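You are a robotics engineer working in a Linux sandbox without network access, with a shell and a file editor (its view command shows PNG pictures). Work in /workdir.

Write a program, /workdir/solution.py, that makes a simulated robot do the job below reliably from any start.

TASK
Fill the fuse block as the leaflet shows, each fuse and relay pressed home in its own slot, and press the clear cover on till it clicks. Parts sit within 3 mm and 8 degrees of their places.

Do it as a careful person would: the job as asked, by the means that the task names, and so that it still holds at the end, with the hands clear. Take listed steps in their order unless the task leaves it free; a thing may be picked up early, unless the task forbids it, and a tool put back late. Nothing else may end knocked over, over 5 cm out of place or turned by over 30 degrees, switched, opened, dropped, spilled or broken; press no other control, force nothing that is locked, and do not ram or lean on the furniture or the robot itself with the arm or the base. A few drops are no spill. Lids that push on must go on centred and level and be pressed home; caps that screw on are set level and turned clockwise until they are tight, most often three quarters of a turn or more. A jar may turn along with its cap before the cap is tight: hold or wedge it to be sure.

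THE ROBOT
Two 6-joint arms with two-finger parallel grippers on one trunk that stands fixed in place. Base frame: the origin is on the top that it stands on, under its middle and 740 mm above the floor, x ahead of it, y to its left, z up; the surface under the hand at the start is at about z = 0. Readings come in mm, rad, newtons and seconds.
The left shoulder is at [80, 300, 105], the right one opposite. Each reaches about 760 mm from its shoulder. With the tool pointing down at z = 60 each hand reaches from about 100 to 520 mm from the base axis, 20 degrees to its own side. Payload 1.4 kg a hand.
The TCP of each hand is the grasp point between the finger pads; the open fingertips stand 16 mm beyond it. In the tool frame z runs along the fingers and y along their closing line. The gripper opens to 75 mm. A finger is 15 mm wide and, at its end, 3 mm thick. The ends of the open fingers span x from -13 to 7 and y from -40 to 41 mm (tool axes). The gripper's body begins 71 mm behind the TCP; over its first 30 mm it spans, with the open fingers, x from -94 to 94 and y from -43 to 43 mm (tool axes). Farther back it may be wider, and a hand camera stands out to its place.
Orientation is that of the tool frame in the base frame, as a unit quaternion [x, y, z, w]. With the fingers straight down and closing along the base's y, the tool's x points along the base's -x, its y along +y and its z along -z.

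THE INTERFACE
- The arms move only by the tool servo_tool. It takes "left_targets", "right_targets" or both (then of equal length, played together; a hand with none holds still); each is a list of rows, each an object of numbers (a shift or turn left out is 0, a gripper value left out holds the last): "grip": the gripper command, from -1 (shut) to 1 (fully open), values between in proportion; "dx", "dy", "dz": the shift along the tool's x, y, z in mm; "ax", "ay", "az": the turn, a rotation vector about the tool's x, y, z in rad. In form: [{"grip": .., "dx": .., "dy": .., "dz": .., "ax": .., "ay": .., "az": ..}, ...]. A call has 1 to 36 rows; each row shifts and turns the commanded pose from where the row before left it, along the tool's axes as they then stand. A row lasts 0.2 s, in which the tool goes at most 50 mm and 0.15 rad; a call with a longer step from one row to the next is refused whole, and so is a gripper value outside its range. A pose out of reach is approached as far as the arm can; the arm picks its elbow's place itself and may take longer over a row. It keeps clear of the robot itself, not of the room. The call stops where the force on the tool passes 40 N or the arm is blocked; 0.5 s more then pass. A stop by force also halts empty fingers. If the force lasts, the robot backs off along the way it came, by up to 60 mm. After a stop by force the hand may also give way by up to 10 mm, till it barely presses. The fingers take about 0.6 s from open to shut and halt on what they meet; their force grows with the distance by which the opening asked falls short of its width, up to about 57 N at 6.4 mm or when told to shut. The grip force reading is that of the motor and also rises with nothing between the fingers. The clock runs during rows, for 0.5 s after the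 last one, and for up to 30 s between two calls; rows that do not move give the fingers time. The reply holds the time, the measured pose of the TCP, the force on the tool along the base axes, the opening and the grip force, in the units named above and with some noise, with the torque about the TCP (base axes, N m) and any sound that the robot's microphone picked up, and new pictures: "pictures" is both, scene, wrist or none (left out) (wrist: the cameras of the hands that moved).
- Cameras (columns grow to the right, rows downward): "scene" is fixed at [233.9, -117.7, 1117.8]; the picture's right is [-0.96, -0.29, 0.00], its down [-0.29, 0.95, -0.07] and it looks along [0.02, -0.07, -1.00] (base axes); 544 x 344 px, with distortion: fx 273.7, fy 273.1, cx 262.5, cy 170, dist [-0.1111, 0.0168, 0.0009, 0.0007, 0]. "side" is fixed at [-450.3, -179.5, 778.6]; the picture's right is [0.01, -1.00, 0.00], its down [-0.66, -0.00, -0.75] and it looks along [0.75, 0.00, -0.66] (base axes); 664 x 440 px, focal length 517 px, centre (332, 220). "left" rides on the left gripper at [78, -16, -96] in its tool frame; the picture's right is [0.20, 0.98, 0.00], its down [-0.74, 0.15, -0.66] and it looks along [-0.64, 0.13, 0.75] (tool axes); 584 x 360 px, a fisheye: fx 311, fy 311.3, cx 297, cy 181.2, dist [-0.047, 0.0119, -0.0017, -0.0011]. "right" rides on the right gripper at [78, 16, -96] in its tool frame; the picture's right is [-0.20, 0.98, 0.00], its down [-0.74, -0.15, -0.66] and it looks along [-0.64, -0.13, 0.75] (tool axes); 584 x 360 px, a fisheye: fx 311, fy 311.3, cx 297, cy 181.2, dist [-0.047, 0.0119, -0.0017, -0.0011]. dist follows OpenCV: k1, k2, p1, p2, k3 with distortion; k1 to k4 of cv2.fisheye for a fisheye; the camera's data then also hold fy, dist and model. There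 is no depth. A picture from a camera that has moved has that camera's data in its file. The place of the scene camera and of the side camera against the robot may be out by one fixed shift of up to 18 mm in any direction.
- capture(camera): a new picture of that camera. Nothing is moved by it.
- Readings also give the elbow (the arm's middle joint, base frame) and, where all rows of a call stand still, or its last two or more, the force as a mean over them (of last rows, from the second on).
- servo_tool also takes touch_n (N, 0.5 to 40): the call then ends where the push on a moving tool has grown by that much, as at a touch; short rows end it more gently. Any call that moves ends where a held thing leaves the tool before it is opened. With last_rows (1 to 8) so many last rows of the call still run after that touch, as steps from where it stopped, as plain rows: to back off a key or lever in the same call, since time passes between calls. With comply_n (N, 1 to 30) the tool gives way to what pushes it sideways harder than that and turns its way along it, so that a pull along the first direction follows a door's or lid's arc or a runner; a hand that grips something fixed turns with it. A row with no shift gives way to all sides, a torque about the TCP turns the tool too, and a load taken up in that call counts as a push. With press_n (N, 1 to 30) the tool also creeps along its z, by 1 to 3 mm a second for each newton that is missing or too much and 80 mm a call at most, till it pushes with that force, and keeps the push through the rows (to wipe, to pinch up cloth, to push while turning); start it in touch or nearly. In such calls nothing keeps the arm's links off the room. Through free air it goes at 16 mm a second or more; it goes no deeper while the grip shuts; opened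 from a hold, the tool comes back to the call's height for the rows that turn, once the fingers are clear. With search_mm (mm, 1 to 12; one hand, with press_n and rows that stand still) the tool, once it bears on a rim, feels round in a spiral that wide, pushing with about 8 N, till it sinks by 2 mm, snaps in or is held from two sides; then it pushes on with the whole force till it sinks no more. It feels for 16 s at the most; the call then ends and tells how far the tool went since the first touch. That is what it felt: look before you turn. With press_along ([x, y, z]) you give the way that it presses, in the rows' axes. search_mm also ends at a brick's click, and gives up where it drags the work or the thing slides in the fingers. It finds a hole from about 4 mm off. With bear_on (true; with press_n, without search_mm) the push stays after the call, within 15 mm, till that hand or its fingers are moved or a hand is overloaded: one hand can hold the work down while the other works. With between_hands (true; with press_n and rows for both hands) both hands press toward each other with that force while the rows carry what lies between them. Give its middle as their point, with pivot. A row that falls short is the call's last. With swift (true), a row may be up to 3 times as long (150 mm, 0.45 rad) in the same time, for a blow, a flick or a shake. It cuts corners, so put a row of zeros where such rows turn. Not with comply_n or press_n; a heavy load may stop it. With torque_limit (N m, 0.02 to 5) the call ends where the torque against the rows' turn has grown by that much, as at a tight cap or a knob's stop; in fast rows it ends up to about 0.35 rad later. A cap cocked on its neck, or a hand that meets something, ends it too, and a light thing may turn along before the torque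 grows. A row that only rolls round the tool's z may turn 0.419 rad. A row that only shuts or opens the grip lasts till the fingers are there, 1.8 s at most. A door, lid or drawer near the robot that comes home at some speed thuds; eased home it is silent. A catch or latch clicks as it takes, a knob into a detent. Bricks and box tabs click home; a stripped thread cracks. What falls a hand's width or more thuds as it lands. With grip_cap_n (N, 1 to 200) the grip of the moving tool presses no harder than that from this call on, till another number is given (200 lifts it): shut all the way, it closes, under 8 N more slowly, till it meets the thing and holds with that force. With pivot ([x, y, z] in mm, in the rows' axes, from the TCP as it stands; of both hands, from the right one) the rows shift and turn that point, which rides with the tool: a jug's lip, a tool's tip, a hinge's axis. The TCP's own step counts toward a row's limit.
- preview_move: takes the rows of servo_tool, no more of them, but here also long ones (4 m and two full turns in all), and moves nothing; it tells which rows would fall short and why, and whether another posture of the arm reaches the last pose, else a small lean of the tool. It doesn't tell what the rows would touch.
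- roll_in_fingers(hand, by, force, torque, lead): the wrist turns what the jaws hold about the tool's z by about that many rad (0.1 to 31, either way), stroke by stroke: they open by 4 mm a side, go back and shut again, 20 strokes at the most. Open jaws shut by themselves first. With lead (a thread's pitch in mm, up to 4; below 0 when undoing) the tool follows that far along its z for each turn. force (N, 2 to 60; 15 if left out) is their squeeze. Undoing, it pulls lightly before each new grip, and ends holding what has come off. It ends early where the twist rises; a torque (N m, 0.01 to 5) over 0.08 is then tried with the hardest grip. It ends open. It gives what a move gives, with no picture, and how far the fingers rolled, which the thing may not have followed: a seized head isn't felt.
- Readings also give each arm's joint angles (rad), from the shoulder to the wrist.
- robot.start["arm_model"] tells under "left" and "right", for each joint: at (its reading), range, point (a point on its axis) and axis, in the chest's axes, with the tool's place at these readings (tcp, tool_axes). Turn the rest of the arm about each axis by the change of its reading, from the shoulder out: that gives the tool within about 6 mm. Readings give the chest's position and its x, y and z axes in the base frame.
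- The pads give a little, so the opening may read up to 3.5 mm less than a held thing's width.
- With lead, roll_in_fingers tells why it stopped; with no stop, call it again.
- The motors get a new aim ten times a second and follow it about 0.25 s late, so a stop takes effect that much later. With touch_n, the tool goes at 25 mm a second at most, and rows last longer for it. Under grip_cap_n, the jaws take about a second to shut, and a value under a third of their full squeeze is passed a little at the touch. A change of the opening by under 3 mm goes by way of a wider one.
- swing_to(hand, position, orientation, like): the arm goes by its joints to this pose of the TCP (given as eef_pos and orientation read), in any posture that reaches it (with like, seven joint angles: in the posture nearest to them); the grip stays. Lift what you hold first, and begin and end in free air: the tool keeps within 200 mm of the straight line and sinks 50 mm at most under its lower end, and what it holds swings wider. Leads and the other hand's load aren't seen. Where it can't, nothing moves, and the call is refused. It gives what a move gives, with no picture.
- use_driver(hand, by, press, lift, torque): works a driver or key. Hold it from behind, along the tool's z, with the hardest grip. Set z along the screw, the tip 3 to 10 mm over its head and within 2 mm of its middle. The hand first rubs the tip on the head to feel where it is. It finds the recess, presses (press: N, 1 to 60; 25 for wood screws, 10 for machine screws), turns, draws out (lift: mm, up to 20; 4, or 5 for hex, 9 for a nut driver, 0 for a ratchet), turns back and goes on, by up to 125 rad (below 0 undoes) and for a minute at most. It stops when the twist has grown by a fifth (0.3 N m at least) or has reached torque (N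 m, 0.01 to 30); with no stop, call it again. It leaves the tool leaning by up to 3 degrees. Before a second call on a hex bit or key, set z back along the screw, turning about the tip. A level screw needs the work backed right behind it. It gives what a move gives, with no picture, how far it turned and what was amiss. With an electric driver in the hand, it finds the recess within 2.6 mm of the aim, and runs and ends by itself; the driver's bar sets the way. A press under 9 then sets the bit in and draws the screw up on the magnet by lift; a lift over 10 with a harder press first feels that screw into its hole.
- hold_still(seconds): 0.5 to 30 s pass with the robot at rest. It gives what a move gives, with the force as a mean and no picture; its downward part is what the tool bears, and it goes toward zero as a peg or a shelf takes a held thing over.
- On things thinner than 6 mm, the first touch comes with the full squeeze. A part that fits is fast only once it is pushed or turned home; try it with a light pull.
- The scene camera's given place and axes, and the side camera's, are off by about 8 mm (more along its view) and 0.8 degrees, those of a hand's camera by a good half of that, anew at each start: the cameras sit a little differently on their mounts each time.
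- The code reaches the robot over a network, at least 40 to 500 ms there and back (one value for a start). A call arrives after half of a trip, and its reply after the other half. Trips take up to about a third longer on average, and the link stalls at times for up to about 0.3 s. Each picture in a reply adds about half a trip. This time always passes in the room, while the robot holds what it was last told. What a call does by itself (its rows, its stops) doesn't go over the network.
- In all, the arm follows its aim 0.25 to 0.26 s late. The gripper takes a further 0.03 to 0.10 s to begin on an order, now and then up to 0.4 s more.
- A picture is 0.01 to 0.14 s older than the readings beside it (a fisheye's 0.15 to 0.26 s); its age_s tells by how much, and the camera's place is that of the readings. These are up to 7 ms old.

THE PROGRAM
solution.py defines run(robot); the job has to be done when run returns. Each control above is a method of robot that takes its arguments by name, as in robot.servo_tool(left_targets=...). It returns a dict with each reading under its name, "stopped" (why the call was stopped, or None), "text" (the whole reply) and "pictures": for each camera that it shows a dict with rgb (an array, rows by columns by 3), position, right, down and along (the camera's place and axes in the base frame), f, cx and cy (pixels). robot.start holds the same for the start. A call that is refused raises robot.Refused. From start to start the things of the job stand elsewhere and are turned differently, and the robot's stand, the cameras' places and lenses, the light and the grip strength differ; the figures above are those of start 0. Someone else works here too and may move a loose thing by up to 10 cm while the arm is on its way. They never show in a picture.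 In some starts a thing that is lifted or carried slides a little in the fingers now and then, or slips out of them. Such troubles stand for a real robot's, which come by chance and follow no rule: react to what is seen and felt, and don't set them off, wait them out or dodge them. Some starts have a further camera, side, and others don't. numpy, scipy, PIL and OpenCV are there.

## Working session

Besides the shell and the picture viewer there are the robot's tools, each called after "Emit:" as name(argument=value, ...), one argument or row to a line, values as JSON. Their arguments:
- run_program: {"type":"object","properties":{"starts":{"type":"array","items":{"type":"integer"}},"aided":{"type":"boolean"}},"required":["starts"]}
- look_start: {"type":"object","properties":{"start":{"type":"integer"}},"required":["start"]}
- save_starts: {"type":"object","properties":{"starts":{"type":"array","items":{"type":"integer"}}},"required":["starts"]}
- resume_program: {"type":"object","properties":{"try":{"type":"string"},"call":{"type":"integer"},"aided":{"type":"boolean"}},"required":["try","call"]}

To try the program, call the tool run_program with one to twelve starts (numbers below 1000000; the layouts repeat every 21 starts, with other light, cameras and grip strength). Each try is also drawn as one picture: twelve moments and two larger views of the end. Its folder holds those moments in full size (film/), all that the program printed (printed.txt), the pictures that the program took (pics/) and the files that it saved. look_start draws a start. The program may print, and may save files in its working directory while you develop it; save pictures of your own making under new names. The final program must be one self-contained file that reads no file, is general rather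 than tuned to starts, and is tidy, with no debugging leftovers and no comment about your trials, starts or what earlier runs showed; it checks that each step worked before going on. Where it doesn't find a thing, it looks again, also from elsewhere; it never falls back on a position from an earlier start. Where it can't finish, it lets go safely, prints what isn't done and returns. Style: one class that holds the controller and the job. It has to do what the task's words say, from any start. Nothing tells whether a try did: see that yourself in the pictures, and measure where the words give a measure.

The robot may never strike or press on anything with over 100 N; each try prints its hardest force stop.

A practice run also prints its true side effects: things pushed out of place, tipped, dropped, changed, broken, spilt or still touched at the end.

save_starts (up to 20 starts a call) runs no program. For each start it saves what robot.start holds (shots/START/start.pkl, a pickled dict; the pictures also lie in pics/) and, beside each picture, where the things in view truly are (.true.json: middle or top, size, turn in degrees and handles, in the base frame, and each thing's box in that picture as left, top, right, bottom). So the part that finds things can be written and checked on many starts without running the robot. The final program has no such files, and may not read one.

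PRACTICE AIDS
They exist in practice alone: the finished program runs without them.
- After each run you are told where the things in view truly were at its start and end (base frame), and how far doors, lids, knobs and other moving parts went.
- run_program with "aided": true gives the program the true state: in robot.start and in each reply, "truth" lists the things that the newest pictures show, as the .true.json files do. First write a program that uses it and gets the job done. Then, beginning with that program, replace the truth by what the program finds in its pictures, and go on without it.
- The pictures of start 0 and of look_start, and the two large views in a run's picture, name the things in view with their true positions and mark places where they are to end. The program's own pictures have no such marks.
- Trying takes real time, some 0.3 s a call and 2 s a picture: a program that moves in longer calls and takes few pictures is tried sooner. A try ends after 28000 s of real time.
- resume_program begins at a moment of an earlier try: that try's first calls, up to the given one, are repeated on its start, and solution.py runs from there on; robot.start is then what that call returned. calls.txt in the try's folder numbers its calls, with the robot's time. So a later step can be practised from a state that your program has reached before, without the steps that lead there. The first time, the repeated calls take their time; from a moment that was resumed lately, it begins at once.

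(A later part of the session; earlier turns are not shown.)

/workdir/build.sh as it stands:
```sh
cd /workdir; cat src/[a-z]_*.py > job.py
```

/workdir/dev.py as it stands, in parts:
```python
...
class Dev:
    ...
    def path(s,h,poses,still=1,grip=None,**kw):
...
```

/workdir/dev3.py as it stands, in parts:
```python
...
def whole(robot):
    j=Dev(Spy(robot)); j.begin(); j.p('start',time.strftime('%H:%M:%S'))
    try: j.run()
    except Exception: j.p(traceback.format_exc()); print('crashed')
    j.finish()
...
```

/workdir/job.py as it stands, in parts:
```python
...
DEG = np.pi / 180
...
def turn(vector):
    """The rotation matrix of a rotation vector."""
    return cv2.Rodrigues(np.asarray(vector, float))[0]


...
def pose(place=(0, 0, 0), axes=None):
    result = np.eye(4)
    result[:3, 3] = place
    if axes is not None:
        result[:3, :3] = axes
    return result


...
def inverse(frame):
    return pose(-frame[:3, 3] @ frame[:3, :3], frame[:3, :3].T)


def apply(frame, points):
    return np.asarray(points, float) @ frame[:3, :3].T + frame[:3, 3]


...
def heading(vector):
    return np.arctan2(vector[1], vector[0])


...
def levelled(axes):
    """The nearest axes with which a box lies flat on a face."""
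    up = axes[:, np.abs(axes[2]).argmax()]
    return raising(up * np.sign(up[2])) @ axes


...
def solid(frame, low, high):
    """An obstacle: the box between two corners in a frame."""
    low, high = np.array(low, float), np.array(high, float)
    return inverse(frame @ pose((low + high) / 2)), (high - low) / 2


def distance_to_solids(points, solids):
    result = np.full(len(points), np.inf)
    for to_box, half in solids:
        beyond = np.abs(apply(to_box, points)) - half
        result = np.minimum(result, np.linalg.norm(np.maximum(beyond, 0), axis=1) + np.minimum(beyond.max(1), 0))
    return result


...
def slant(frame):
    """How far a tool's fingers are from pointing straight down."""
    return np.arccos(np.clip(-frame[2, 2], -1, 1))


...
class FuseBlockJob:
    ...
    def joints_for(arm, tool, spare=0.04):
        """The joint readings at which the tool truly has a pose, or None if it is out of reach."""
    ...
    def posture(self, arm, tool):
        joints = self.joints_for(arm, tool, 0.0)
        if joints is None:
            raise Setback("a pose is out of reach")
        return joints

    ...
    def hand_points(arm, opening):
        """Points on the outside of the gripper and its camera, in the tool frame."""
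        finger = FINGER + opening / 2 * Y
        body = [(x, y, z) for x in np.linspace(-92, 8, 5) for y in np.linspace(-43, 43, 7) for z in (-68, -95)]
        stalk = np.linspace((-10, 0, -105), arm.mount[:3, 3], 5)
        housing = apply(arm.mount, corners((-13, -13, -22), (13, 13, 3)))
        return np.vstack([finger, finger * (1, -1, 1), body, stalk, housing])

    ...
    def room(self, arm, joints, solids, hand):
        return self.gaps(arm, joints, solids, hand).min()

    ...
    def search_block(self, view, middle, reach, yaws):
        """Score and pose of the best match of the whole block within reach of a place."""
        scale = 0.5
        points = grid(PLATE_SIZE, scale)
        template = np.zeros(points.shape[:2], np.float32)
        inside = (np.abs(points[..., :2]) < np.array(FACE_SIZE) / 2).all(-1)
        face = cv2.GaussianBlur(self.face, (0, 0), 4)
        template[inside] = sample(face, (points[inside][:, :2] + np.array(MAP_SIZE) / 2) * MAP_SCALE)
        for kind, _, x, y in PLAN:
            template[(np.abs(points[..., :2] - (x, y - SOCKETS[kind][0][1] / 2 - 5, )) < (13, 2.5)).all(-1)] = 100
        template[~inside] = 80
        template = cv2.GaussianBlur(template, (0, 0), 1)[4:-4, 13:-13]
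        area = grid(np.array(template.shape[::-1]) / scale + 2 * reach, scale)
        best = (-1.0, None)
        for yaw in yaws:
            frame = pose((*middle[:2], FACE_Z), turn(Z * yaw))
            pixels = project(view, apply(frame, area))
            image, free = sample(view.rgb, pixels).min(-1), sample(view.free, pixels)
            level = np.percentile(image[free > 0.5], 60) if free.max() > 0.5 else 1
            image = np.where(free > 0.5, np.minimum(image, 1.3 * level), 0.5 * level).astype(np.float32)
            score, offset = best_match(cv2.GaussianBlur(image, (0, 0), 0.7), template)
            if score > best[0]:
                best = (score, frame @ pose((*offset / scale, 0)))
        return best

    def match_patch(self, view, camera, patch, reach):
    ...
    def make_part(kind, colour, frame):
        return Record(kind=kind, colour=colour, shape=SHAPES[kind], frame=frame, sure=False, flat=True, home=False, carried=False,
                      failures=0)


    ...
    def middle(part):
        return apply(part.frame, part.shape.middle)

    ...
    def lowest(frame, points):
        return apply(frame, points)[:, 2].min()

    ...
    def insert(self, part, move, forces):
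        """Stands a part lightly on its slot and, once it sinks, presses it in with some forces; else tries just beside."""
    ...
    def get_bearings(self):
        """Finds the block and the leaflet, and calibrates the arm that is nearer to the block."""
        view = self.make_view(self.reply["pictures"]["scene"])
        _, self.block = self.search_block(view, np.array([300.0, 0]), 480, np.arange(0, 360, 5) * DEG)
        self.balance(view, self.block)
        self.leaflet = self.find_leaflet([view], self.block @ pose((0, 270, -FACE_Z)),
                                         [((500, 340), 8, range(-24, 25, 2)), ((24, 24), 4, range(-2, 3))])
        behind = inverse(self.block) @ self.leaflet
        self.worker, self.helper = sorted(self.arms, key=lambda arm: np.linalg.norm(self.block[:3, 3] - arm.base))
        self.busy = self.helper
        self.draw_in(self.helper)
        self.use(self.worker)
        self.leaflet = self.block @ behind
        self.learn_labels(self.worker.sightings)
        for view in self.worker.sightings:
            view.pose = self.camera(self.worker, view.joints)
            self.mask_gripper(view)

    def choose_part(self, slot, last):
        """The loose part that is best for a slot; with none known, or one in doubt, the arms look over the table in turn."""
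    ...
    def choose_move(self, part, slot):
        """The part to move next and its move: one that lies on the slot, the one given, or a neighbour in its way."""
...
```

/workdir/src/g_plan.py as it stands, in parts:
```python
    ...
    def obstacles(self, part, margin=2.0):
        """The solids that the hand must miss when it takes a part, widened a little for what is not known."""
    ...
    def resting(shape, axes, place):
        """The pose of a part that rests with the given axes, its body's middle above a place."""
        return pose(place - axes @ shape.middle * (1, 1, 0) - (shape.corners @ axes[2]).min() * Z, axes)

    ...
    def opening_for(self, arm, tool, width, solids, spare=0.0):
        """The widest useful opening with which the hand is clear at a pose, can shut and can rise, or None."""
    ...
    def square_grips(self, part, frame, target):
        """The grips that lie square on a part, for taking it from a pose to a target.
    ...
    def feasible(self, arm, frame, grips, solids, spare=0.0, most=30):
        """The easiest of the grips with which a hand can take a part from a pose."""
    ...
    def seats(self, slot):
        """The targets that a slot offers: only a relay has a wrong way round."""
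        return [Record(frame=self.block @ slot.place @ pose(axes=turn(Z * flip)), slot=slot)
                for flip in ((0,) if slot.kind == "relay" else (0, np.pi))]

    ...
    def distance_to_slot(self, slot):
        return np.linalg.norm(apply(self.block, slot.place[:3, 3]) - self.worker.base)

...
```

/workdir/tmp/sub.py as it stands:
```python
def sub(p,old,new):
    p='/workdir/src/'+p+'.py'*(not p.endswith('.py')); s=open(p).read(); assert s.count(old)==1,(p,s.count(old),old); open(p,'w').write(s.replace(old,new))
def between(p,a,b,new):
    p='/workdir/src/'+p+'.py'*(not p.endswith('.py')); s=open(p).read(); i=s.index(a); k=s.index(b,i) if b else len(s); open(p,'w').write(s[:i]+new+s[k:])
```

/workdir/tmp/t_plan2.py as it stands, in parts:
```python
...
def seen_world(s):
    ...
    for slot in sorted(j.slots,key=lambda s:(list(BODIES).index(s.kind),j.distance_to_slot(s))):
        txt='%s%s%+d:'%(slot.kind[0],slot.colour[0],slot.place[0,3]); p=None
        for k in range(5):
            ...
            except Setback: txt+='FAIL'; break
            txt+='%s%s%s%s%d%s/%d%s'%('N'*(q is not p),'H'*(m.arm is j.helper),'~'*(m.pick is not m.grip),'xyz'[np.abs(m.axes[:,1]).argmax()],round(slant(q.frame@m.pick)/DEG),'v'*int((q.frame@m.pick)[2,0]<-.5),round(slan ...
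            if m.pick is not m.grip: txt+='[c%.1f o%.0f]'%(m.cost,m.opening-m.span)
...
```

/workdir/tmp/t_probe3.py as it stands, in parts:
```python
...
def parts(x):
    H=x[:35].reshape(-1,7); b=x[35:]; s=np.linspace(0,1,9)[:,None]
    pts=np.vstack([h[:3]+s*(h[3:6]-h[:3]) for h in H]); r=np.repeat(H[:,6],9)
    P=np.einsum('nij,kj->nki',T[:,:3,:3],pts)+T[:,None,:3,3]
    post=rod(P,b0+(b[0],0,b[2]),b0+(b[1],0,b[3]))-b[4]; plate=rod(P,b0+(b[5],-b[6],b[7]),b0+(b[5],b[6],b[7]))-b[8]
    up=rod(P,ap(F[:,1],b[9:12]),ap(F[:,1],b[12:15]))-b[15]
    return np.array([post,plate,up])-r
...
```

```bash
cd /workdir
grep -n '.\{121,\}' src/*.py | grep -v -E "self\.(trace|note)" | sed 's/^src\///; s/\.py:/:/' | cut -c1-175
```

```text
a_head:56:BODIES = {"small": (19.1, 5.1, 12.4), "maxi": (29.2, 8.9, 21.6), "relay": (27.4, 27.4, 26.4), "cover": (58.6, 13.2, 17.4)}
b_motion:13:        places = [(kind, colour, (x, y, 0)) for kind, colour, x, y in PLAN] + [("cover", "black", (LEDGE_Z + LID[2] - FACE_Z) * Z)]
b_motion:25:                     sightings=[], calibrated=False, adrift=False, parked=np.array([-sign * 1.95, -0.4, 1.7, 1.3, 0, 0]))
b_motion:73:        inside = (joints > LOWER + spare).all() and (joints < UPPER - spare).all() and joints[2] > 0.33 + 8 * min(spare, 0.04)
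b_motion:257:                hand=arm.name, position=tool[:3, 3].tolist(), orientation=Rotation.from_matrix(tool[:3, :3]).as_quat().tolist(),
b_motion:271:            if self.send(arm, [joints for a, b in zip(stops, stops[1:]) for joints in self.in_steps(arm, a, b)], **options):
b_motion:284:        return self.send(arm, [self.posture(arm, start @ nudge(step * (i + 1) / count)) for i in range(count)], **options)
c_calib:110:        """How well a patch of the face shows near its place, for a camera's pose in the block's frame, and its pixel."""
c_calib:163:            hull = cv2.convexHull(np.round((project(lens, outline, camera) - pixel + (20, 10)) * 4 - 0.5).astype(np.int32))
c_calib:175:        usual = np.r_[np.array([100, 100, 0.2]) * (1 if leads else 1e-6), np.array([0.4, 0.7, 0.7, 1.5, 1.5, 2.5]) * DEG,
e_fit:7:            hue, saturation, value = cv2.split(cv2.cvtColor(cv2.GaussianBlur(view.colours, (0, 0), 0.6), cv2.COLOR_RGB2HSV))
e_fit:74:        contrast = np.linalg.norm(sample(view.colours, pixels + outward) - sample(view.colours, pixels - outward), axis=-1)
e_fit:85:        usual = np.r_[np.full(3, 10.0), np.ones(3), np.tile((1.0, 1.0, 0.4), count - 1), 0.01, 0.01, 0.4 if count > 1 else 0.12]
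f_find:13:        worth = sample(view.free, project(view, points)) * ramp(distance, 750, 280) * ramp(sight[:, 2] / distance, 0.25, 0.7)
f_find:28:            joints = self.viewpoint(arm, target, self.random.uniform(*distances) + attempt / 10, axes, self.random.uniform(0.1, 0.35))
f_find:170:        self.leaflet = self.find_leaflet(views, self.leaflet, [((160, 130), 8, range(-8, 9, 2)), ((24, 24), 3, np.arange(-2, 2.1, 0.5))])
f_find:176:                frame = self.fit_shape(self.best_views(views, apply(frame, shape.corners[1::2]), 3), shape, frame, "grey",
f_find:184:        return Record(kind=kind, colour=colour, shape=SHAPES[kind], frame=frame, sure=False, flat=True, home=False, carried=False,
f_parts:15:        signed = cv2.morphologyEx(paint - (1 - paint) * foreign, cv2.MORPH_CLOSE, brush) * self.unexplained(view, part.colour)
f_parts:17:        return [cv2.GaussianBlur(image, (0, 0), scale * part.shape.size[0] / 30) for image in (signed, ramp(slope, 3, 10) * view.free)]
f_parts:27:                points = np.sign(facing[:, axis, None, None]) * (np.roll(face, axis + 1, 1) * size) @ axes.transpose(0, 2, 1)
f_parts:28:                pixels, share = project(view, middles[:, None] + points), np.abs(facing[:, axis]) * size.min() / size[axis]
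f_parts:30:                edges, count = edges + np.sqrt(share) * sample(slope, pixels[:, -len(RIM):]).mean(1), count + np.sqrt(share)
f_parts:72:        inner = np.vstack([np.linspace(low + (high - low) * 0.3, high - (high - low) * 0.3, 4) for low, high in shape.boxes[1:]])
f_parts:86:            total += ramp(abs(facing), 0.3, 0.7) * np.sign(facing) * (1 - 2 * sample(self.paint(view, part.colour), project(view, apply(frame, points))).mean())
f_parts:90:        """Reads a relay's colour from the face that is up, and turns its frame so that the stripe is on the near side."""
f_parts:92:        face = part.shape.middle + np.roll(grid((16, 16), 0.5).reshape(-1, 3) + 14 * Z * np.sign(part.frame[2, up]), up + 1, 1)
f_parts:115:            found, _, moved = self.fit_shape(views, body, start, part.colour, self.leaning_prior(body, start, flat, 3), (2, 0, 0, 0))
f_parts:130:                                              self.leaning_prior(shape, frame, part.flat, 0.2 if snaps and gap else 3), (3, 0, 0, 0))
f_parts:152:        things += [(other.frame, other.shape.boxes) for other in self.parts + [self.cover] if other and other is not part]
f_parts:205:        for kind, colour in dict.fromkeys((kind, colour if colour in HUES else "grey") for kind, colour, _, _ in PLAN[::-1]):
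f_parts:215:        return part.kind == other.kind and np.linalg.norm(self.middle(part) - self.middle(other)) < share * part.shape.size[0]
g_plan:13:        solids += [solid(frame, low - margin * (X + Y), high + margin * (X + Y)) for frame, (low, high) in self.fixtures()]
g_plan:19:                solids += [solid(other.frame, low - 2 - 2 * margin, high + 2 + 2 * margin) for low, high in other.shape.boxes]
g_plan:25:                solids.append(solid(pose(middle), (-reach, -reach, -middle[2]), (reach, reach, np.ptp(other.shape.corners[:, 2]) - middle[2])))
g_plan:47:        place = shape.middle - axes @ (TIP - (5 + shape.size[2] / 9) * Z) - abs(axes[2, 1]) * BLADE_LENGTHS[part.kind] / 2 * Z
g_plan:60:        near = [each for each in solids if np.linalg.norm(np.maximum(np.abs(apply(each[0], tool[:3, 3])) - each[1], 0)) < 330]
g_plan:75:        """How awkward a pose of the tool is for an arm, the more so near one that has failed; endless if out of reach."""
g_plan:106:                span = 2 * np.abs(apply(inverse(pick), part.shape.corners[:8 if part is self.cover else None])[:, 1]).max()
g_plan:133:        face = apply(self.block, [(x, 33, 0) for x in (0, -35, 35, -70, 70)] if part.kind in ("small", "maxi") else np.zeros((0, 3)))
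g_plan:137:        mat = mat[inside & (out > 165 + reach) & (out < 375 + reach) & (mat[:, 0] > 65 + reach) & (np.hypot(*mat.T[:2]) > 115 + reach)]
g_plan:181:                pairs = [(first, slot and self.move_onward(part, first.target.frame, slot, places, solids, 4)) for first in firsts]
g_plan:187:                return next((move for move in moves if slot and self.move_onward(part, move.target.frame, slot, places, solids)),
h_hand:11:        return shifted(tool, np.clip(top + 20 - self.lowest(tool, FINGER_END), 35, 45) * (Z - tool[:3, 2] * (0.8, 0.8, 0)))
h_hand:138:        part.frame = self.resting(part.shape, levelled(frame[:3, :3]), np.r_[middle[:2], self.lowest(frame, part.shape.corners)])
h_hand:167:        """Stands a part lightly on its slot and, once it sinks, presses it in with some forces; else tries just beside."""
h_hand:176:            return apply(inverse(block) @ self.tool(arm) @ part.hold, part.foot[0]) - apply(slot, part.foot[0] + length * Z)
h_hand:203:                self.push(arm, start, point, [1.5 * side * way - 2 * Z for way in block[:3, 1::-1].T for side in (1, -1)] + [-2 * Z])
h_hand:222:        tools = [tool for tool in tools if all(self.joints_for(arm, shifted(tool, up * Z), 0.1) is not None for up in (-10, 40))]
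y_job:36:        """The loose part that is best for a slot; with none known, or one in doubt, the arms look over the table in turn."""
y_job:51:        gaps = [distance_to_solids(place[None], [solid(other.frame, *each) for each in other.shape.boxes])[0] for other in others]
y_job:56:        empty = {(each.kind, each.colour): each for each in self.slots + [slot] if each.kind == slot.kind and not each.part}
y_job:134:        tops = [apply(slot.part.frame, grid(slot.part.shape.size[:2] * 0.6, 1).reshape(-1, 3) + slot.part.shape.size[2] * Z)
y_job:137:            self.shows(trial, np.array([top.mean(0) for top in tops])).min() * unit(trial.pose[:3, 3] - self.block[:3, 3])[2] ** 4))
```

```bash
cd /workdir; cat tmp/t_plan.py | head -30; sed -n 49,75p devutil.py | tail -18; cat > tmp/t_d2.py <<'EOF'
import sys; sys.path.insert(0,'/workdir/tmp')
from t_plan2 import *
for s in range(21):
    j=seen_world(s); B=inverse(j.block)
    L=B@j.leaflet
    print(s,'blk',j.block[:2,3].round(),round(heading(j.block[:,0])/DEG),j.worker.name[0],'leaf',L[:2,3].round(),round(heading(L[:,0])/DEG),'hold',[(apply(B,h.frame[:3,3])[:2].round().tolist(),round(heading((B@h.frame)[:,0])/DEG)%180) for h in j.holders],'cov',apply(B,j.cover.frame[:3,3])[:2].round(),'rel',[apply(B,j.middle(p))[:2].round().astype(int).tolist() for p in j.parts if p.kind=='relay'])
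EOF
python3 tmp/t_d2.py
```

```text
import sys; sys.path[:0]=['/workdir']
from devutil import *
from cam import truth
def world(s):
    st=pickle.load(open(f'/workdir/shots/{s}/start.pkl','rb')); j=FuseBlockJob(Record(start=st)); T=truth(s); R=pickle.load(open('/workdir/tmp/bl.pkl','rb'))
    h=[t for t in T if t['name']=='fuse holder'][0]; j.block=pose((*h['centre'][:2],44),turn(Z*h['yaw']*DEG))@pose((270,4,0))
    if s in(4,5): j.block=R[s][0]
    L=[t for t in T if t['name']=='leaflet'][0]; j.leaflet=pose((*L['centre'][:2],0),turn(Z*L['yaw']*DEG))@pose((0,-96.5,0))
    j.worker,j.helper=sorted(j.arms,key=lambda arm: np.linalg.norm(j.block[:3,3]-arm.base))
    j.helper.command=np.array([-j.helper.sign*1.95,-0.4,1.7,1.3,0,0]); j.worker.command=np.array([-j.worker.sign*1.95,-0.4,1.7,1.3,0,0])
    load_truth(j,T,np.eye(4)); return j
if __name__=='__main__':
  for s in map(int,sys.argv[1:]):
    j=world(s); o=[]; t0=time.time()
    for kind,colour,x,y in PLAN+(('cover','black',0,0),):
        c=[p for p in j.parts+[j.cover] if p and p.kind==kind and p.colour==colour and not p.home]
        if not c: o.append('--'); continue
        p=c[0]; slot=pose((x,y,36*(kind=='cover'))); txt=kind[0]+colour[0]+':'
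        for k in range(5):
            t1=time.time()
            try: m=j.plan(p,slot)
            except Setback: txt+='FAIL'; break
            txt+='%s%s%d/%d%s'%('H' if m.arm is j.helper else '','xyz'[np.abs(m.axes[:,1]).argmax()],round(slant(p.frame@m.grip)/DEG),round(slant(m.target.frame@m.grip)/DEG),'' if m.target.home else ('F,' if m.target.frame[2,3]>40 else 'T,'))
            if time.time()-t1>5: txt+='(%ds)'%(time.time()-t1)
            p.frame=m.target.frame
            if m.target.home: break
        p.home=True; p.frame=j.block@slot; o.append(txt)
    print(s,' '.join(o),round(time.time()-t0),flush=True)
def load_truth(j,T,M):
    j.parts=[]; j.holders=[]
    for t in T:
        n=t['name']; R=turn(Z*t['yaw']*DEG)@turn(X*t['tilt']*DEG)
        if n in('fuse holder','relay holder'):
            j.holders.append(Record(frame=M@pose((*t['centre'][:2],0),R),shape=make_shape([box(HOLDERS[n[0]=='r'])]))); continue
        if n=='leaflet' or 'holder' in n or not ('fuse' in n or 'relay' in n): continue
        colour,kind=n.split()[:2]; kind={'cube':'relay','fuse':'cover'}.get(kind,kind); S=SHAPES[kind]; cm=(S.corners.min(0)+S.corners.max(0))/2
        f=pose(np.array(t['centre'])-R@cm,R); low=apply(f,S.corners)[:,2].min(); f[2,3]-=low-min((0,10,18),key=lambda z:abs(z-low)) if min(abs(low-z) for z in (0,10,18))<1.5 else 0
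        p=Record(kind=kind,colour='black' if kind=='cover' else colour,shape=S,frame=M@f,sure=True,flat=True,home=False,carried=False,views=[])
        if kind=='cover': j.cover=p
        else: j.parts.append(p)
0 blk [ 303. -150.] -46 r leaf [-19. 217.] -2 hold [([-272.0, -4.0], 0), ([271.0, -47.0], 0)] cov [237. 100.] rel [[110, -131], [221, -173], [391, 26]]
1 blk [ 259. -170.] -90 r leaf [-94. 210.] -1 hold [([270.0, -44.0], 0), ([-270.0, -4.0], 0)] cov [284. 177.] rel [[370, 51], [-54, 122], [136, 114]]
2 blk [ 298. -223.] -90 r leaf [  8. 217.] 1 hold [([-271.0, -4.0], 0), ([272.0, -46.0], 0)] cov [356. 110.] rel [[-7, -142], [403, -22]]
3 blk [ 374. -220.] -45 r leaf [-36. 183.] -2 hold [([270.0, -44.0], 0), ([-270.0, -4.0], 0)] cov [333. 116.] rel [[168, 98], [13, 126], [93, -128]]
4 blk [ 374. -220.] -45 r leaf [-18. 204.] 0 hold [([-276.0, 4.0], 7), ([270.0, -45.0], 0)] cov [228. 105.] rel [[346, 29], [268, -155], [241, -124]]
5 blk [ 299. -222.] -90 r leaf [-106.  186.] -4 hold [([-277.0, -28.0], 173), ([272.0, -46.0], 0)] cov [264. 178.] rel [[112, -135], [-100, -115], [414, 61]]
6 blk [ 374. -220.] -45 r leaf [  0. 213.] 0 hold [([270.0, -44.0], 0), ([-270.0, -4.0], 0)] cov [319.  94.] rel [[108, -118], [-69, 125], [114, 145]]
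7 blk [ 339. -184.] -45 r leaf [  1. 213.] 0 hold [([271.0, -44.0], 0), ([-270.0, -4.0], 0)] cov [358. 125.] rel [[-11, 150], [180, 51], [206, -105]]
8 blk [ 374. -220.] -45 r leaf [-56. 217.] 0 hold [([270.0, -44.0], 0), ([-270.0, -4.0], 0)] cov [323. 111.] rel [[147, 33], [125, 150], [214, -251]]
9 blk [ 372. -223.] -45 r leaf [-48. 185.] 3 hold [([-272.0, -3.0], 0), ([271.0, -46.0], 0)] cov [288. 104.] rel [[134, -249], [123, 111], [243, -150]]
10 blk [ 374. -220.] -45 r leaf [ -6. 179.] 0 hold [([270.0, -44.0], 0), ([-270.0, -4.0], 0)] cov [305.  79.] rel [[-8, -123], [140, 143], [179, -118]]
11 blk [ 357. -184.] -45 r leaf [ 23. 206.] -2 hold [([-271.0, -6.0], 0), ([271.0, -45.0], 0)] cov [269. 102.] rel [[189, -184], [49, 113]]
12 blk [ 321. -218.] -90 r leaf [-87. 169.] 0 hold [([-271.0, -5.0], 0), ([298.0, -22.0], 176)] cov [305. 194.] rel [[94, -129], [223, -174], [204, 71]]
13 blk [ 374. -220.] -45 r leaf [  0. 213.] 0 hold [([270.0, -44.0], 0), ([-270.0, -4.0], 0)] cov [328. 147.] rel [[208, 64], [43, -128], [-41, -165]]
14 blk [315. 280.] -90 l leaf [-79. 219.] 1 hold [([-271.0, -5.0], 0), ([271.0, -46.0], 0)] cov [298. 228.] rel [[428, -22], [49, 131]]
15 blk [ 380. -219.] -45 r leaf [  0. 191.] 1 hold [([-272.0, -7.0], 0), ([269.0, -44.0], 0)] cov [355. 157.] rel [[64, -230], [365, -182], [143, 44]]
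16 blk [ 309. -120.] -90 r leaf [ 10. 191.] 5 hold [([270.0, -44.0], 0), ([-270.0, -4.0], 0)] cov [346. 229.] rel [[229, -107], [-67, -125], [179, 73]]
17 blk [ 374. -216.] -45 r leaf [-74. 183.] -2 hold [([-271.0, -5.0], 0), ([270.0, -44.0], 0)] cov [323. 111.] rel [[183, -218], [160, 40], [104, -156]]
18 blk [ 309. -220.] -90 r leaf [-13. 216.] 1 hold [([270.0, -44.0], 0), ([-270.0, -4.0], 0)] cov [347. 208.] rel [[441, 45], [13, 125], [88, -115]]
19 blk [ 247. -168.] -91 r leaf [ -7. 194.] 5 hold [([-272.0, -6.0], 0), ([272.0, -43.0], 0)] cov [311. 131.] rel [[152, 16], [-67, -137], [61, 118]]
20 blk [ 374. -220.] -45 r leaf [  0. 213.] 0 hold [([270.0, -44.0], 0), ([-270.0, -4.0], 0)] cov [277. 120.] rel [[283, -128], [187, -121], [242, 12]]
```

```bash
cd /workdir; cat > tmp/t_rand.py <<'EOF'
import sys; sys.path.insert(0,'/workdir/tmp')
from t_plan2 import *
def pool():
    P={k:[] for k in BODIES}; lim=[]
    for s in range(21):
        j=seen_world(s); B=inverse(j.block)
        for p in j.parts+[j.cover]:
            m=j.middle(p); P[p.kind].append(B@p.frame if p.flat and j.lowest(p.frame,p.shape.corners)<2 else None)
            lim.append((p.kind,min(np.linalg.norm((m-a.base)[:2]) for a in j.arms),np.hypot(*m[:2]),m[0],np.linalg.norm((m-j.worker.base)[:2])))
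    return {k:[f for f in v if f is not None] for k,v in P.items()},lim
P,lim=pool()
def rand_world(seed):
    r=np.random.default_rng(seed); j=seen_world(seed%21); j.parts=[]; j.cover=None
    for kind,colour in [('cover','black')]+[(k,c) for k,c,_,_ in PLAN]:
        S=SHAPES[kind]; L=np.array([l[1:] for l in lim if (l[0]=='cover')==(kind=='cover')])
        while True:
            f=j.block@P[kind][r.integers(len(P[kind]))]; m=apply(f,S.middle)+np.r_[r.normal(0,25,2),0]
            f=j.resting(S,turn(Z*r.uniform(0,7))@levelled(f[:3,:3]),m*(1,1,0)); p=j.make_part(kind,colour,f); p.sure=True
            d=min(np.linalg.norm((m-a.base)[:2]) for a in j.arms)
            if not (L[:,0].min()<d<L[:,0].max() and np.hypot(*m[:2])>L[:,1].min() and m[0]>L[:,2].min()): continue
            solids=j.obstacles(None,0)[1:]+[solid(pose(),*box((76,206,8),a.base*(1,1,0))) for a in j.arms]
            if distance_to_solids(apply(f,S.points),solids).min()>3: break
        if kind=='cover': j.cover=p
        else: j.parts.append(p)
    return j
def simulate(j):
    o=[]; j.survey=j.use=lambda *a: None; bad=[]
    for slot in sorted(j.slots,key=lambda s:(list(BODIES).index(s.kind),j.distance_to_slot(s))):
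        txt='%s%s%+d:'%(slot.kind[0],slot.colour[0],slot.place[0,3]); p=None
        for k in range(6):
            p=j.choose_part(slot,p)
            if p is None: txt+='--'; break
            if k==0: at=j.middle(p); tilt=round(np.arccos(np.clip(p.frame[2,2],-1,1))/DEG)
            try: q,m=j.choose_move(p,slot)
            except Setback: txt+='FAIL'; break
            txt+='%s%s%s%s%d%s/%d%s'%('N'*(q is not p),'H'*(m.arm is j.helper),'~'*(m.pick is not m.grip),'xyz'[np.abs(m.axes[:,1]).argmax()],round(slant(q.frame@m.pick)/DEG),'v'*int((q.frame@m.pick)[2,0]<-.5),round(slant(m.target.frame@m.grip)/DEG),'' if m.target.slot is slot else 'S%+d,'%m.target.slot.place[0,3] if m.target.slot else ('F,' if m.target.frame[2,3]>40 else 'T,'))
            q.frame=m.target.frame; q.sure=True
            if not m.target.slot:
                R=levelled(q.frame[:3,:3])
                if q.kind=='small' and R[2,2]>.9: R=R@turn(X*np.pi/2)
                q.frame=j.resting(q.shape,R,j.middle(q)*(1,1,0)+j.lowest(q.frame,q.shape.corners)*Z)
            if m.target.slot is slot: break
        else: txt+='LOOP'
        if p: p.home=p.sure=True; p.frame=j.block@slot.place; slot.part=p
        if 'FAIL' in txt or 'LOOP' in txt or '~' in txt or 'N' in txt: bad.append('%s @%s/%d dW%d dH%d dC%d'%(txt,at[:2].round().astype(int).tolist(),tilt,*(np.linalg.norm((at-a.base)[:2]) for a in (j.worker,j.helper)),np.hypot(*at[:2])))
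    return bad
if __name__=='__main__':
    if len(sys.argv)<2:
        for k in BODIES:
            L=np.array([l[1:] for l in lim if l[0]==k]); print(k,len(P[k]),np.percentile(L,[0,5,50,95,100],axis=0).round().T.tolist())
    for s in map(int,sys.argv[1:]):
        t0=time.time(); j=rand_world(s); b=simulate(j); print(s,s%21,round(time.time()-t0),' | '.join(b),flush=True)
EOF
cd tmp; export OMP_NUM_THREADS=1; python3 t_rand.py; (timeout 500 python3 t_rand.py $(seq 0 2 140) > r0.txt 2>&1 & timeout 500 python3 t_rand.py $(seq 1 2 141) > r1.txt 2>&1; wait); cat r0.txt r1.txt | wc -l; cat r0.txt r1.txt | grep -E "FAIL|LOOP|Error" | sort -n | cut -c1-260
```

```text
16
AttributeError: 'types.SimpleNamespace' object has no attribute 'flat'
AttributeError: 'types.SimpleNamespace' object has no attribute 'flat'Traceback (most recent call last):
  File "/workdir/tmp/t_rand.py", line 11, in <module>
    P,lim=pool()
          ~~~~^^
  File "/workdir/tmp/t_rand.py", line 8, in pool
    m=j.middle(p); P[p.kind].append(B@p.frame if p.flat and j.lowest(p.frame,p.shape.corners)<2 else None)
                                                 ^^^^^^
AttributeError: 'types.SimpleNamespace' object has no attribute 'flat'
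```

```bash
cd /workdir/tmp; sed -i 's/if p.flat and j.lowest/if np.abs(p.frame[2,:3]).max()>.99 and j.lowest/' t_rand.py; export OMP_NUM_THREADS=1; python3 t_rand.py; (timeout 500 python3 t_rand.py $(seq 0 2 140) > r0.txt 2>&1 & timeout 500 python3 t_rand.py $(seq 1 2 141) > r1.txt 2>&1; wait); cat r0.txt r1.txt | wc -l; cat r0.txt r1.txt | grep -E "FAIL|LOOP|Error" | sort -n | cut -c1-260
```

```text
small 99 [[81.0, 169.0, 292.0, 457.0, 514.0], [91.0, 136.0, 292.0, 532.0, 668.0], [73.0, 101.0, 248.0, 458.0, 546.0], [81.0, 169.0, 374.0, 497.0, 571.0]]
maxi 56 [[100.0, 148.0, 357.0, 471.0, 530.0], [120.0, 156.0, 346.0, 533.0, 797.0], [100.0, 110.0, 304.0, 483.0, 514.0], [100.0, 150.0, 412.0, 561.0, 617.0]]
relay 60 [[109.0, 134.0, 375.0, 522.0, 597.0], [149.0, 263.0, 558.0, 732.0, 792.0], [110.0, 163.0, 377.0, 568.0, 639.0], [109.0, 134.0, 380.0, 522.0, 597.0]]
cover 21 [[362.0, 406.0, 561.0, 651.0, 686.0], [545.0, 595.0, 734.0, 790.0, 825.0], [374.0, 405.0, 619.0, 709.0, 743.0], [362.0, 406.0, 579.0, 651.0, 686.0]]
142
35 14 56 sy+0:~x9/5F,x0/0T,x0/0T,x0/0T,x0/0T,x0/0T,LOOP @[160, 292]/0 dW99 dH599 dC332
60 18 20 mg+58:Ny0/0T,Ny0/0T,FAIL @[137, -275]/90 dW81 dH579 dC307
```

```bash
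cd /workdir/tmp; cat r0.txt r1.txt | sort -n | awk 'NF>3' | cut -c1-200 | head -40; cat > t_d2.py <<'EOF'
from t_rand import *
j=rand_world(35); a=j.worker
print([(s.place[0,3],round(j.distance_to_slot(s))) for s in j.slots[:5]])
p=[p for p in j.parts if p.colour=='yellow'][0]; solids=j.obstacles(p)
lying=pose(axes=turn(X*np.pi/2))
for s in j.slots[:5]:
  for seat in j.seats(s):
    for g in j.square_grips(p,lying,seat):
        t=seat.frame@g.grip
        if 44*DEG<slant(t)<57*DEG and j.joints_for(a,t) is not None:
            o=j.opening_for(a,t,g.width,solids,4); print(s.place[0,3],round(slant(t)/DEG),o,j.opening_for(a,t,g.width,solids),round(j.room(a,j.posture(a,t),[],j.hand_points(a,30))),j.posture(a,t))
EOF
python3 t_d2.py
```

```text
30 9 4 cb+0:~y60v/60F,y0/0 @[720, -421]/0 dW671 dH977 dC834
34 13 6 rw-58:~x12/10T,x0/0 @[577, -189]/0 dW528 dH711 dC606
35 14 56 sy+0:~x9/5F,x0/0T,x0/0T,x0/0T,x0/0T,x0/0T,LOOP @[160, 292]/0 dW99 dH599 dC332
38 17 6 rw-58:~z40v/40T,y40v/40T,y0/0 @[634, -462]/90 dW596 dH954 dC784
43 1 7 rg+58:~x19/15T,y0/0 @[122, -370]/0 dW93 dH672 dC389
52 10 5 mo+0:~x8/5F,x40/50 @[432, -133]/90 dW407 dH571 dC452
60 18 20 mg+58:Ny0/0T,Ny0/0T,FAIL @[137, -275]/90 dW81 dH579 dC307
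61 19 8 sr-70:~x8/0F,x0/0F,x40/50 @[129, -243]/0 dW89 dH546 dC274
76 13 9 sb-35:~x5/5F,x0/0F,x40/50 @[406, -125]/0 dW387 dH548 dC424
78 15 10 sb-35:~x40v/40F,x0/0F,x40/50 @[182, -111]/0 dW224 dH428 dC212
83 20 6 cb+0:~y65v/65F,y0/0 @[726, -361]/0 dW668 dH938 dC810
90 6 6 mg+58:~x15/15F,x40/50 @[145, -263]/90 dW93 dH569 dC300
103 19 13 sb-35:Nx0/0T,x0/0F,x40/50 @[154, -159]/90 dW169 dH468 dC221 | rg+0:~x13/10T,x0/0 @[113, -216]/0 dW98 dH519 dC244
115 10 6 rw-58:~y10/10T,y40v/40T,y0/0 @[555, -291]/90 dW495 dH771 dC626
119 14 7 rg+0:~x40/40T,y0/0 @[121, 354]/0 dW81 dH656 dC374
122 17 4 cb+0:~y56v/55F,y0/0 @[700, -371]/0 dW644 dH927 dC792
124 19 7 rw-58:~x10/10T,y0/0 @[137, -265]/0 dW84 dH570 dC298
126 0 6 mg+58:~z2/0F,x40/50 @[352, -58]/90 dW379 dH461 dC356
129 3 7 rg+58:~y9/5T,x0/0 @[576, -204]/0 dW524 dH721 dC610
131 5 7 sy+0:~x2/0F,x0/0F,x40/50S-70,x0/0 @[217, 47]/0 dW380 dH298 dC222
140 14 5 mg-58:~x35/35F,x40/50 @[135, 370]/90 dW102 dH674 dC394
[(np.float64(-70.0), 228), (np.float64(-35.0), 223), (np.float64(0.0), 224), (np.float64(35.0), 230), (np.float64(70.0), 241)]
-70.0 55 None None 1 [ 0.51 -1.04  2.85  0.46  0.41  0.33]
-70.0 50 None None 1 [ 0.45 -0.94  2.78  0.5   0.34  0.33]
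-70.0 45 None None 1 [ 0.41 -0.84  2.71  0.55  0.28  0.32]
-35.0 55 None None -5 [ 0.16 -1.15  2.87  0.49  0.13  0.12]
-35.0 50 None None -4 [ 0.14 -1.02  2.8   0.52  0.11  0.11]
-35.0 45 None None -4 [ 0.13 -0.91  2.73  0.56  0.09  0.11]
0.0 55 None None -1 [-0.22 -1.13  2.87  0.48 -0.18 -0.11]
0.0 50 None None 0 [-0.2  -1.01  2.8   0.51 -0.15 -0.11]
0.0 45 None None 2 [-0.18 -0.9   2.73  0.56 -0.12 -0.11]
35.0 55 33.1 33.1 13 [-0.55 -1.01  2.84  0.45 -0.44 -0.33]
35.0 50 33.1 33.1 13 [-0.5  -0.91  2.77  0.5  -0.37 -0.32]
35.0 45 33.1 33.1 18 [-0.45 -0.82  2.71  0.54 -0.31 -0.31]
70.0 55 33.1 33.1 19 [-0.79 -0.82  2.79  0.41 -0.62 -0.51]
70.0 50 33.1 33.1 19 [-0.73 -0.76  2.72  0.47 -0.53 -0.5 ]
70.0 45 33.1 33.1 23 [-0.67 -0.69  2.66  0.53 -0.45 -0.49]
```

```bash
cd /workdir/tmp; cat > p1.py <<'EOF'
from sub import *
between('g_plan','        if part.frame[2, 2] > 0.6:\n            return slots','    def distance_to_slot','''        return slots if part.frame[2, 2] > 0.6 else [max(slots, key=lambda each: self.room_to_lean(part, each, solids))]

    def room_to_lean(self, part, slot, solids):
        """How far from the robot the hand can stay while it leans to set a fuse into a slot, up to what is ample."""
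        arm, best, ample = self.worker, -1, 20
        for seat in self.seats(slot):
            for grip in self.square_grips(part, pose(axes=turn(X * np.pi / 2)), seat):
                tool = seat.frame @ grip.grip
                opening = best < ample and slant(tool) > 48 * DEG and self.opening_for(arm, tool, grip.width, solids, 4)
                if opening:
                    best = max(best, self.room(arm, self.posture(arm, tool), [], self.hand_points(arm, opening)))
        return min(best, ample)

''')
EOF
python3 p1.py; cd ..; sh build.sh; cd tmp; export OMP_NUM_THREADS=1; cp plan_after.txt plan_before.txt; (timeout 550 python3 t_plan2.py $(seq 0 20) > plan_after.txt 2>&1;  python3 t_rand.py 35 >r2.txt 2>&1) & timeout 560 python3 t_rand.py $(for k in $(seq 7 30); do for l in 14 19 1; do echo $((k*21+l)); done; done) > r1.txt 2>&1; wait; diff <(sed 's/ [0-9]*$//' plan_before.txt) <(sed 's/ [0-9]*$//' plan_after.txt); cat r2.txt; wc -l r1.txt; grep -E "FAIL|LOOP|Error" r1.txt | cut -c1-260
```

```text
35 14 9 sy+0:~x9/5F,x0/0F,x40/50S+70,x0/0 @[160, 292]/0 dW99 dH599 dC332
72 r1.txt
287 14 8 mg-58:FAIL @[131, 342]/90 dW82 dH645 dC365
```

```bash
cd /workdir/tmp; cat > t_rand2.py <<'EOF'
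import t_rand
from t_rand import *
STANDS=[(374,220,-135),(309,220,-90),(259,170,-90),(309,120,-90),(339,184,-135),(309,20,-90),(259,-70,-90),(374,-120,-45),(374,380,-45),(359,-270,-90),(309,-320,-90),(374,-380,-135)]
old=t_rand.seen_world
def moved(s):
    j=old(s); x,y,yaw=STANDS[cur%len(STANDS)]; new=pose((x,y,44),turn(Z*yaw*DEG)); M=new@inverse(j.block); j.block=new; j.leaflet=M@j.leaflet
    j.holders=[Record(frame=M@h.frame,shape=h.shape) for h in j.holders]
    j.worker,j.helper=sorted(j.arms,key=lambda arm: np.linalg.norm(j.block[:3,3]-arm.base))
    for a in j.arms: a.command=a.parked.copy()
    j.busy=j.worker
    return j
t_rand.seen_world=moved
for cur in map(int,sys.argv[1:]):
    t0=time.time(); j=rand_world(cur); b=simulate(j); print(cur,STANDS[cur%len(STANDS)],j.worker.name[0],round(time.time()-t0),' | '.join(b),flush=True)
EOF
export OMP_NUM_THREADS=1; (timeout 540 python3 t_rand2.py $(seq 0 35) > r0.txt 2>&1 & timeout 540 python3 t_rand2.py $(seq 36 71) > r1.txt 2>&1; wait); cat r0.txt r1.txt | wc -l; cat r0.txt r1.txt | grep -E "FAIL|LOOP|Error" | sort -k2 | cut -c1-300
```

```text
0
```

```bash
cd /workdir/tmp; python3 - <<'EOF'
s=open('t_rand.py').read()
s=s.replace("        while True:\n","        for attempt in range(10**6):\n            if attempt>3000: raise RuntimeError('no place for '+kind)\n")
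open('t_rand.py','w').write(s)
s=open('t_rand2.py').read()
s=s.replace("    t0=time.time(); j=rand_world(cur); b","    t0=time.time()\n    try: j=rand_world(cur)\n    except RuntimeError as e: print(cur,e,flush=True); continue\n    b")
open('t_rand2.py','w').write(s)
EOF
export OMP_NUM_THREADS=1; (timeout 400 python3 t_rand2.py $(seq 0 35) > r0.txt 2>&1 & timeout 400 python3 t_rand2.py $(seq 36 71) > r1.txt 2>&1; wait); cat r0.txt r1.txt | wc -l; grep -h "no place" r0.txt r1.txt | tr '\n' ' '; cat r0.txt r1.txt | grep -E "FAIL|LOOP|Error" | sort -k2 | cut -c1-300
```

```text
72
0 no place for cover 4 no place for cover 11 no place for cover 12 no place for cover 16 no place for cover 23 no place for cover 24 no place for cover 28 no place for cover 36 no place for cover 40 no place for cover 48 no place for cover 52 no place for cover 59 no place for cover 60 no place for cover 64 no place for cover 71 no place for cover 46 (309, -320, -90) r 54 sb-35:~x5/5F,x0/0T,x0/0T,x0/0T,x0/0T,x0/0T,LOOP @[404, -261]/0 dW346 dH658 dC481
10 (309, -320, -90) r 62 sb+35:x0/0T,x0/0T,x0/0T,x0/0T,x0/0T,x0/0T,LOOP @[409, -239]/90 dW354 dH642 dC473
53 (309, 20, -90) l 11 cb+0:FAIL @[446, -313]/0 dW724 dH386 dC545
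29 (309, 20, -90) l 16 sy+0:~y3/0F,x0/0F,x40/50 @[402, 82]/0 dW405 dH512 dC409 | cb+0:FAIL @[488, -270]/0 dW712 dH428 dC557
17 (309, 20, -90) l 5 cb+0:FAIL @[475, -349]/0 dW770 dH417 dC589
5 (309, 20, -90) l 5 cb+0:FAIL @[504, -284]/0 dW733 dH444 dC578
65 (309, 20, -90) l 8 cb+0:FAIL @[470, -341]/0 dW761 dH412 dC581
41 (309, 20, -90) l 9 cb+0:FAIL @[462, -308]/0 dW728 dH402 dC555
61 (309, 220, -90) l 15 mg-58:Nx0/0T,FAIL @[140, 275]/90 dW83 dH580 dC308
```

```bash
cd /workdir/tmp; cat > t_d2.py <<'EOF'
import sys; sys.argv=sys.argv[:1]
import t_rand2
from t_rand2 import *
t_rand2.cur=10
j=rand_world(10); a=j.worker
print([(s.place[0,3],round(j.distance_to_slot(s))) for s in j.slots[:5]])
p=[p for p in j.parts if p.colour=='blue'][0]; solids=j.obstacles(p)
lying=pose(axes=turn(X*np.pi/2))
for s in j.slots[:8]:
  P=p if s.kind=='small' else [q for q in j.parts if q.kind=='maxi'][0]
  o=[]
  for seat in j.seats(s):
    for g in j.square_grips(P,lying,seat):
        t=seat.frame@g.grip
        if 24*DEG<slant(t)<57*DEG and j.joints_for(a,t) is not None:
            o.append('%d:%s%s%d'%(round(slant(t)/DEG),'+' if j.opening_for(a,t,g.width,solids,4) else '-','+' if j.opening_for(a,t,g.width,solids) else '-',round(j.room(a,j.posture(a,t),[],j.hand_points(a,30)))))
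  print(s.kind,s.place[0,3],' '.join(o))
for P,s in ((p,j.slots[0]),([q for q in j.parts if q.kind=='maxi'][0],j.slots[5])):
  for pl in ((0,33),(70,33),(-70,33),(78,33),(-78,33),(78,45),(-78,45),(0,46)):
    place=apply(j.block,(*pl,0)); o=[]
    for yaw in np.arange(0,360,15)*DEG:
        f=j.resting(P.shape,turn(Z*yaw)@lying[:3,:3],place)
        G=j.feasible(a,f,j.square_grips(P,f,j.seats(s)[0]),solids,4)
        o.append('%2d'%max([round(slant(f@g.pick)/DEG) for g in G],default=0))
    print(P.kind,pl,' '.join(o))
EOF
python3 t_d2.py
```

```text
[(np.float64(-70.0), 222), (np.float64(-35.0), 217), (np.float64(0.0), 218), (np.float64(35.0), 224), (np.float64(70.0), 235)]
small -70.0 55:-+6 50:-+6 45:++12 40:++17 35:++19 30:++21 25:++25
small -35.0 55:---9 50:---8 45:---7 40:---5 35:---3 30:--0 25:-+5
small 0.0 55:---11 50:---10 45:---10 40:---9 35:---7 30:---4 25:--2
small 35.0 55:---4 50:---4 45:---4 40:---3 35:--0 30:--4 25:-+9
small 70.0 55:-+6 50:-+7 45:++12 40:++18 35:++20 30:++23 25:++27
maxi -58.0 55:++30 50:++31 45:++33 40:++35 35:++37 30:++40 25:++45
maxi 0.0 55:--21 50:-+22 45:++22 40:++23 35:++25 30:++29 25:++34
maxi 58.0 55:++36 50:++36 45:++36 40:++37 35:++39 30:++43 25:++48
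small (0, 33) 35  0  0  0  0  0  0  0  0  0  0  0 35 35  0  0  0  0  0  0  0  0  0 35
small (70, 33)  0  0  0  0  0  0  0  0  0  0  0  0  0  0  0  0  0  0  0  0 40 40 45 40
small (-70, 33)  0  0  0  0  0  0  0  0  0  0  0  0  0 45 45 40  0  0  0  0  0  0  0  0
small (78, 33)  0  0  0  0  0  0  0  0  0  0  0  0  0  0  0  0  0  0  0  0 40 45 45 35
small (-78, 33)  0  0  0  0  0  0  0  0  0  0  0  0  0 45 45 45  0  0  0  0  0  0  0  0
small (78, 45)  0  0  0  0  0  0  0  0  0  0  0  0  0  0  0  0  0  0  0  0 35 45 45 35
small (-78, 45)  0  0  0  0  0  0  0  0  0  0  0  0  0 45 45 45  0  0  0  0  0  0  0  0
small (0, 46) 35  0  0  0  0  0  0  0  0  0  0  0 35 35  0  0  0  0  0  0  0  0  0 35
maxi (0, 33) 35  0  0  0  0  0  0  0  0  0  0  0 35 35  0  0  0  0  0  0  0 35  0 35
maxi (70, 33)  0  0  0  0  0  0  0  0  0  0  0  0  0  0  0  0  0  0  0  0 40 40 45 40
maxi (-70, 33)  0  0  0  0  0  0  0  0  0  0  0  0  0 45 45 40  0  0  0  0  0  0  0  0
maxi (78, 33)  0  0  0  0  0  0  0  0  0  0  0  0  0  0  0  0  0  0  0  0 40 45 45 40
maxi (-78, 33)  0  0  0  0  0  0  0  0  0  0  0  0  0 45 45 45  0  0  0  0  0  0  0  0
maxi (78, 45)  0  0  0  0  0  0  0  0  0  0  0  0  0  0  0  0  0  0  0  0 35 45 45 40
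maxi (-78, 45)  0  0  0  0  0  0  0  0  0  0  0  0  0 45 45 45  0  0  0  0  0  0  0  0
maxi (0, 46) 35  0  0  0  0  0  0  0  0  0  0  0 35 35  0  0  0  0  0  0  0  0  0 35
```

```bash
cd /workdir/tmp; cat > p1.py <<'EOF'
from sub import *
sub('g_plan','''slant(tool) > 48 * DEG and self.opening_for(arm, tool, grip.width, solids, 4)
                if opening:
                    best = max(best, self.room(arm, self.posture(arm, tool), [], self.hand_points(arm, opening)))
''','''slant(tool) > 43 * DEG and self.opening_for(arm, tool, grip.width, solids, 4)
                if opening:
                    room = self.room(arm, self.posture(arm, tool), [], self.hand_points(arm, opening))
                    best = max(best, min(room, ample) - 8 * (slant(tool) < 48 * DEG))
''')
sub('g_plan','        return min(best, ample)\n','        return best\n')
sub('g_plan','''"""How far from the robot the hand can stay while it leans to set a fuse into a slot, up to what is ample."""''','''"""How far from the robot the hand can stay while it leans to set a fuse into a slot; a low lean counts less."""''')
sub('y_job','''        self.worker, self.helper = sorted(self.arms, key=lambda arm: np.linalg.norm(self.block[:3, 3] - arm.base))
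''','''        right_end = apply(self.block, 80 * X)
        self.worker, self.helper = sorted(self.arms, key=lambda arm: np.linalg.norm(right_end - arm.base))
''')
sub('y_job','''and calibrates the arm that is nearer to the block."""''','''and calibrates the arm that is nearer to the block's right end."""''')
EOF
python3 p1.py; cd ..; sh build.sh; cd tmp; sed -i 's/np.linalg.norm(j.block\[:3,3\]-arm.base))$/np.linalg.norm(apply(j.block,80*X)-arm.base))/; s/^STANDS=.*/STANDS=[(309,220,-90),(259,170,-90),(309,120,-90),(309,20,-90),(259,-70,-90),(374,-120,-45),(374,380,-45),(309,-270,-90),(309,-320,-90),(309,70,-90),(309,300,-90),(259,-120,-90)]/' t_rand2.py; export OMP_NUM_THREADS=1; cp plan_after.txt plan_before.txt; (timeout 550 python3 t_plan2.py $(seq 0 20) > plan_after.txt 2>&1;  timeout 400 python3 t_rand2.py $(seq 0 40) >r0.txt 2>&1) & timeout 560 python3 t_rand2.py 46 $(seq 41 95) > r1.txt 2>&1; wait; diff <(sed 's/ [0-9]*$//' plan_before.txt) <(sed 's/ [0-9]*$//' plan_after.txt);  cat r0.txt r1.txt | wc -l; grep -h "no place" r0.txt r1.txt | tr '\n' ' '; cat r0.txt r1.txt | grep -E "FAIL|LOOP|Error" | sort -k2 | cut -c1-300
```

```text
97
12 (309, 220, -90) l 5 mo+0:FAIL @[512, 568]/90 dW525 dH978 dC764
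```

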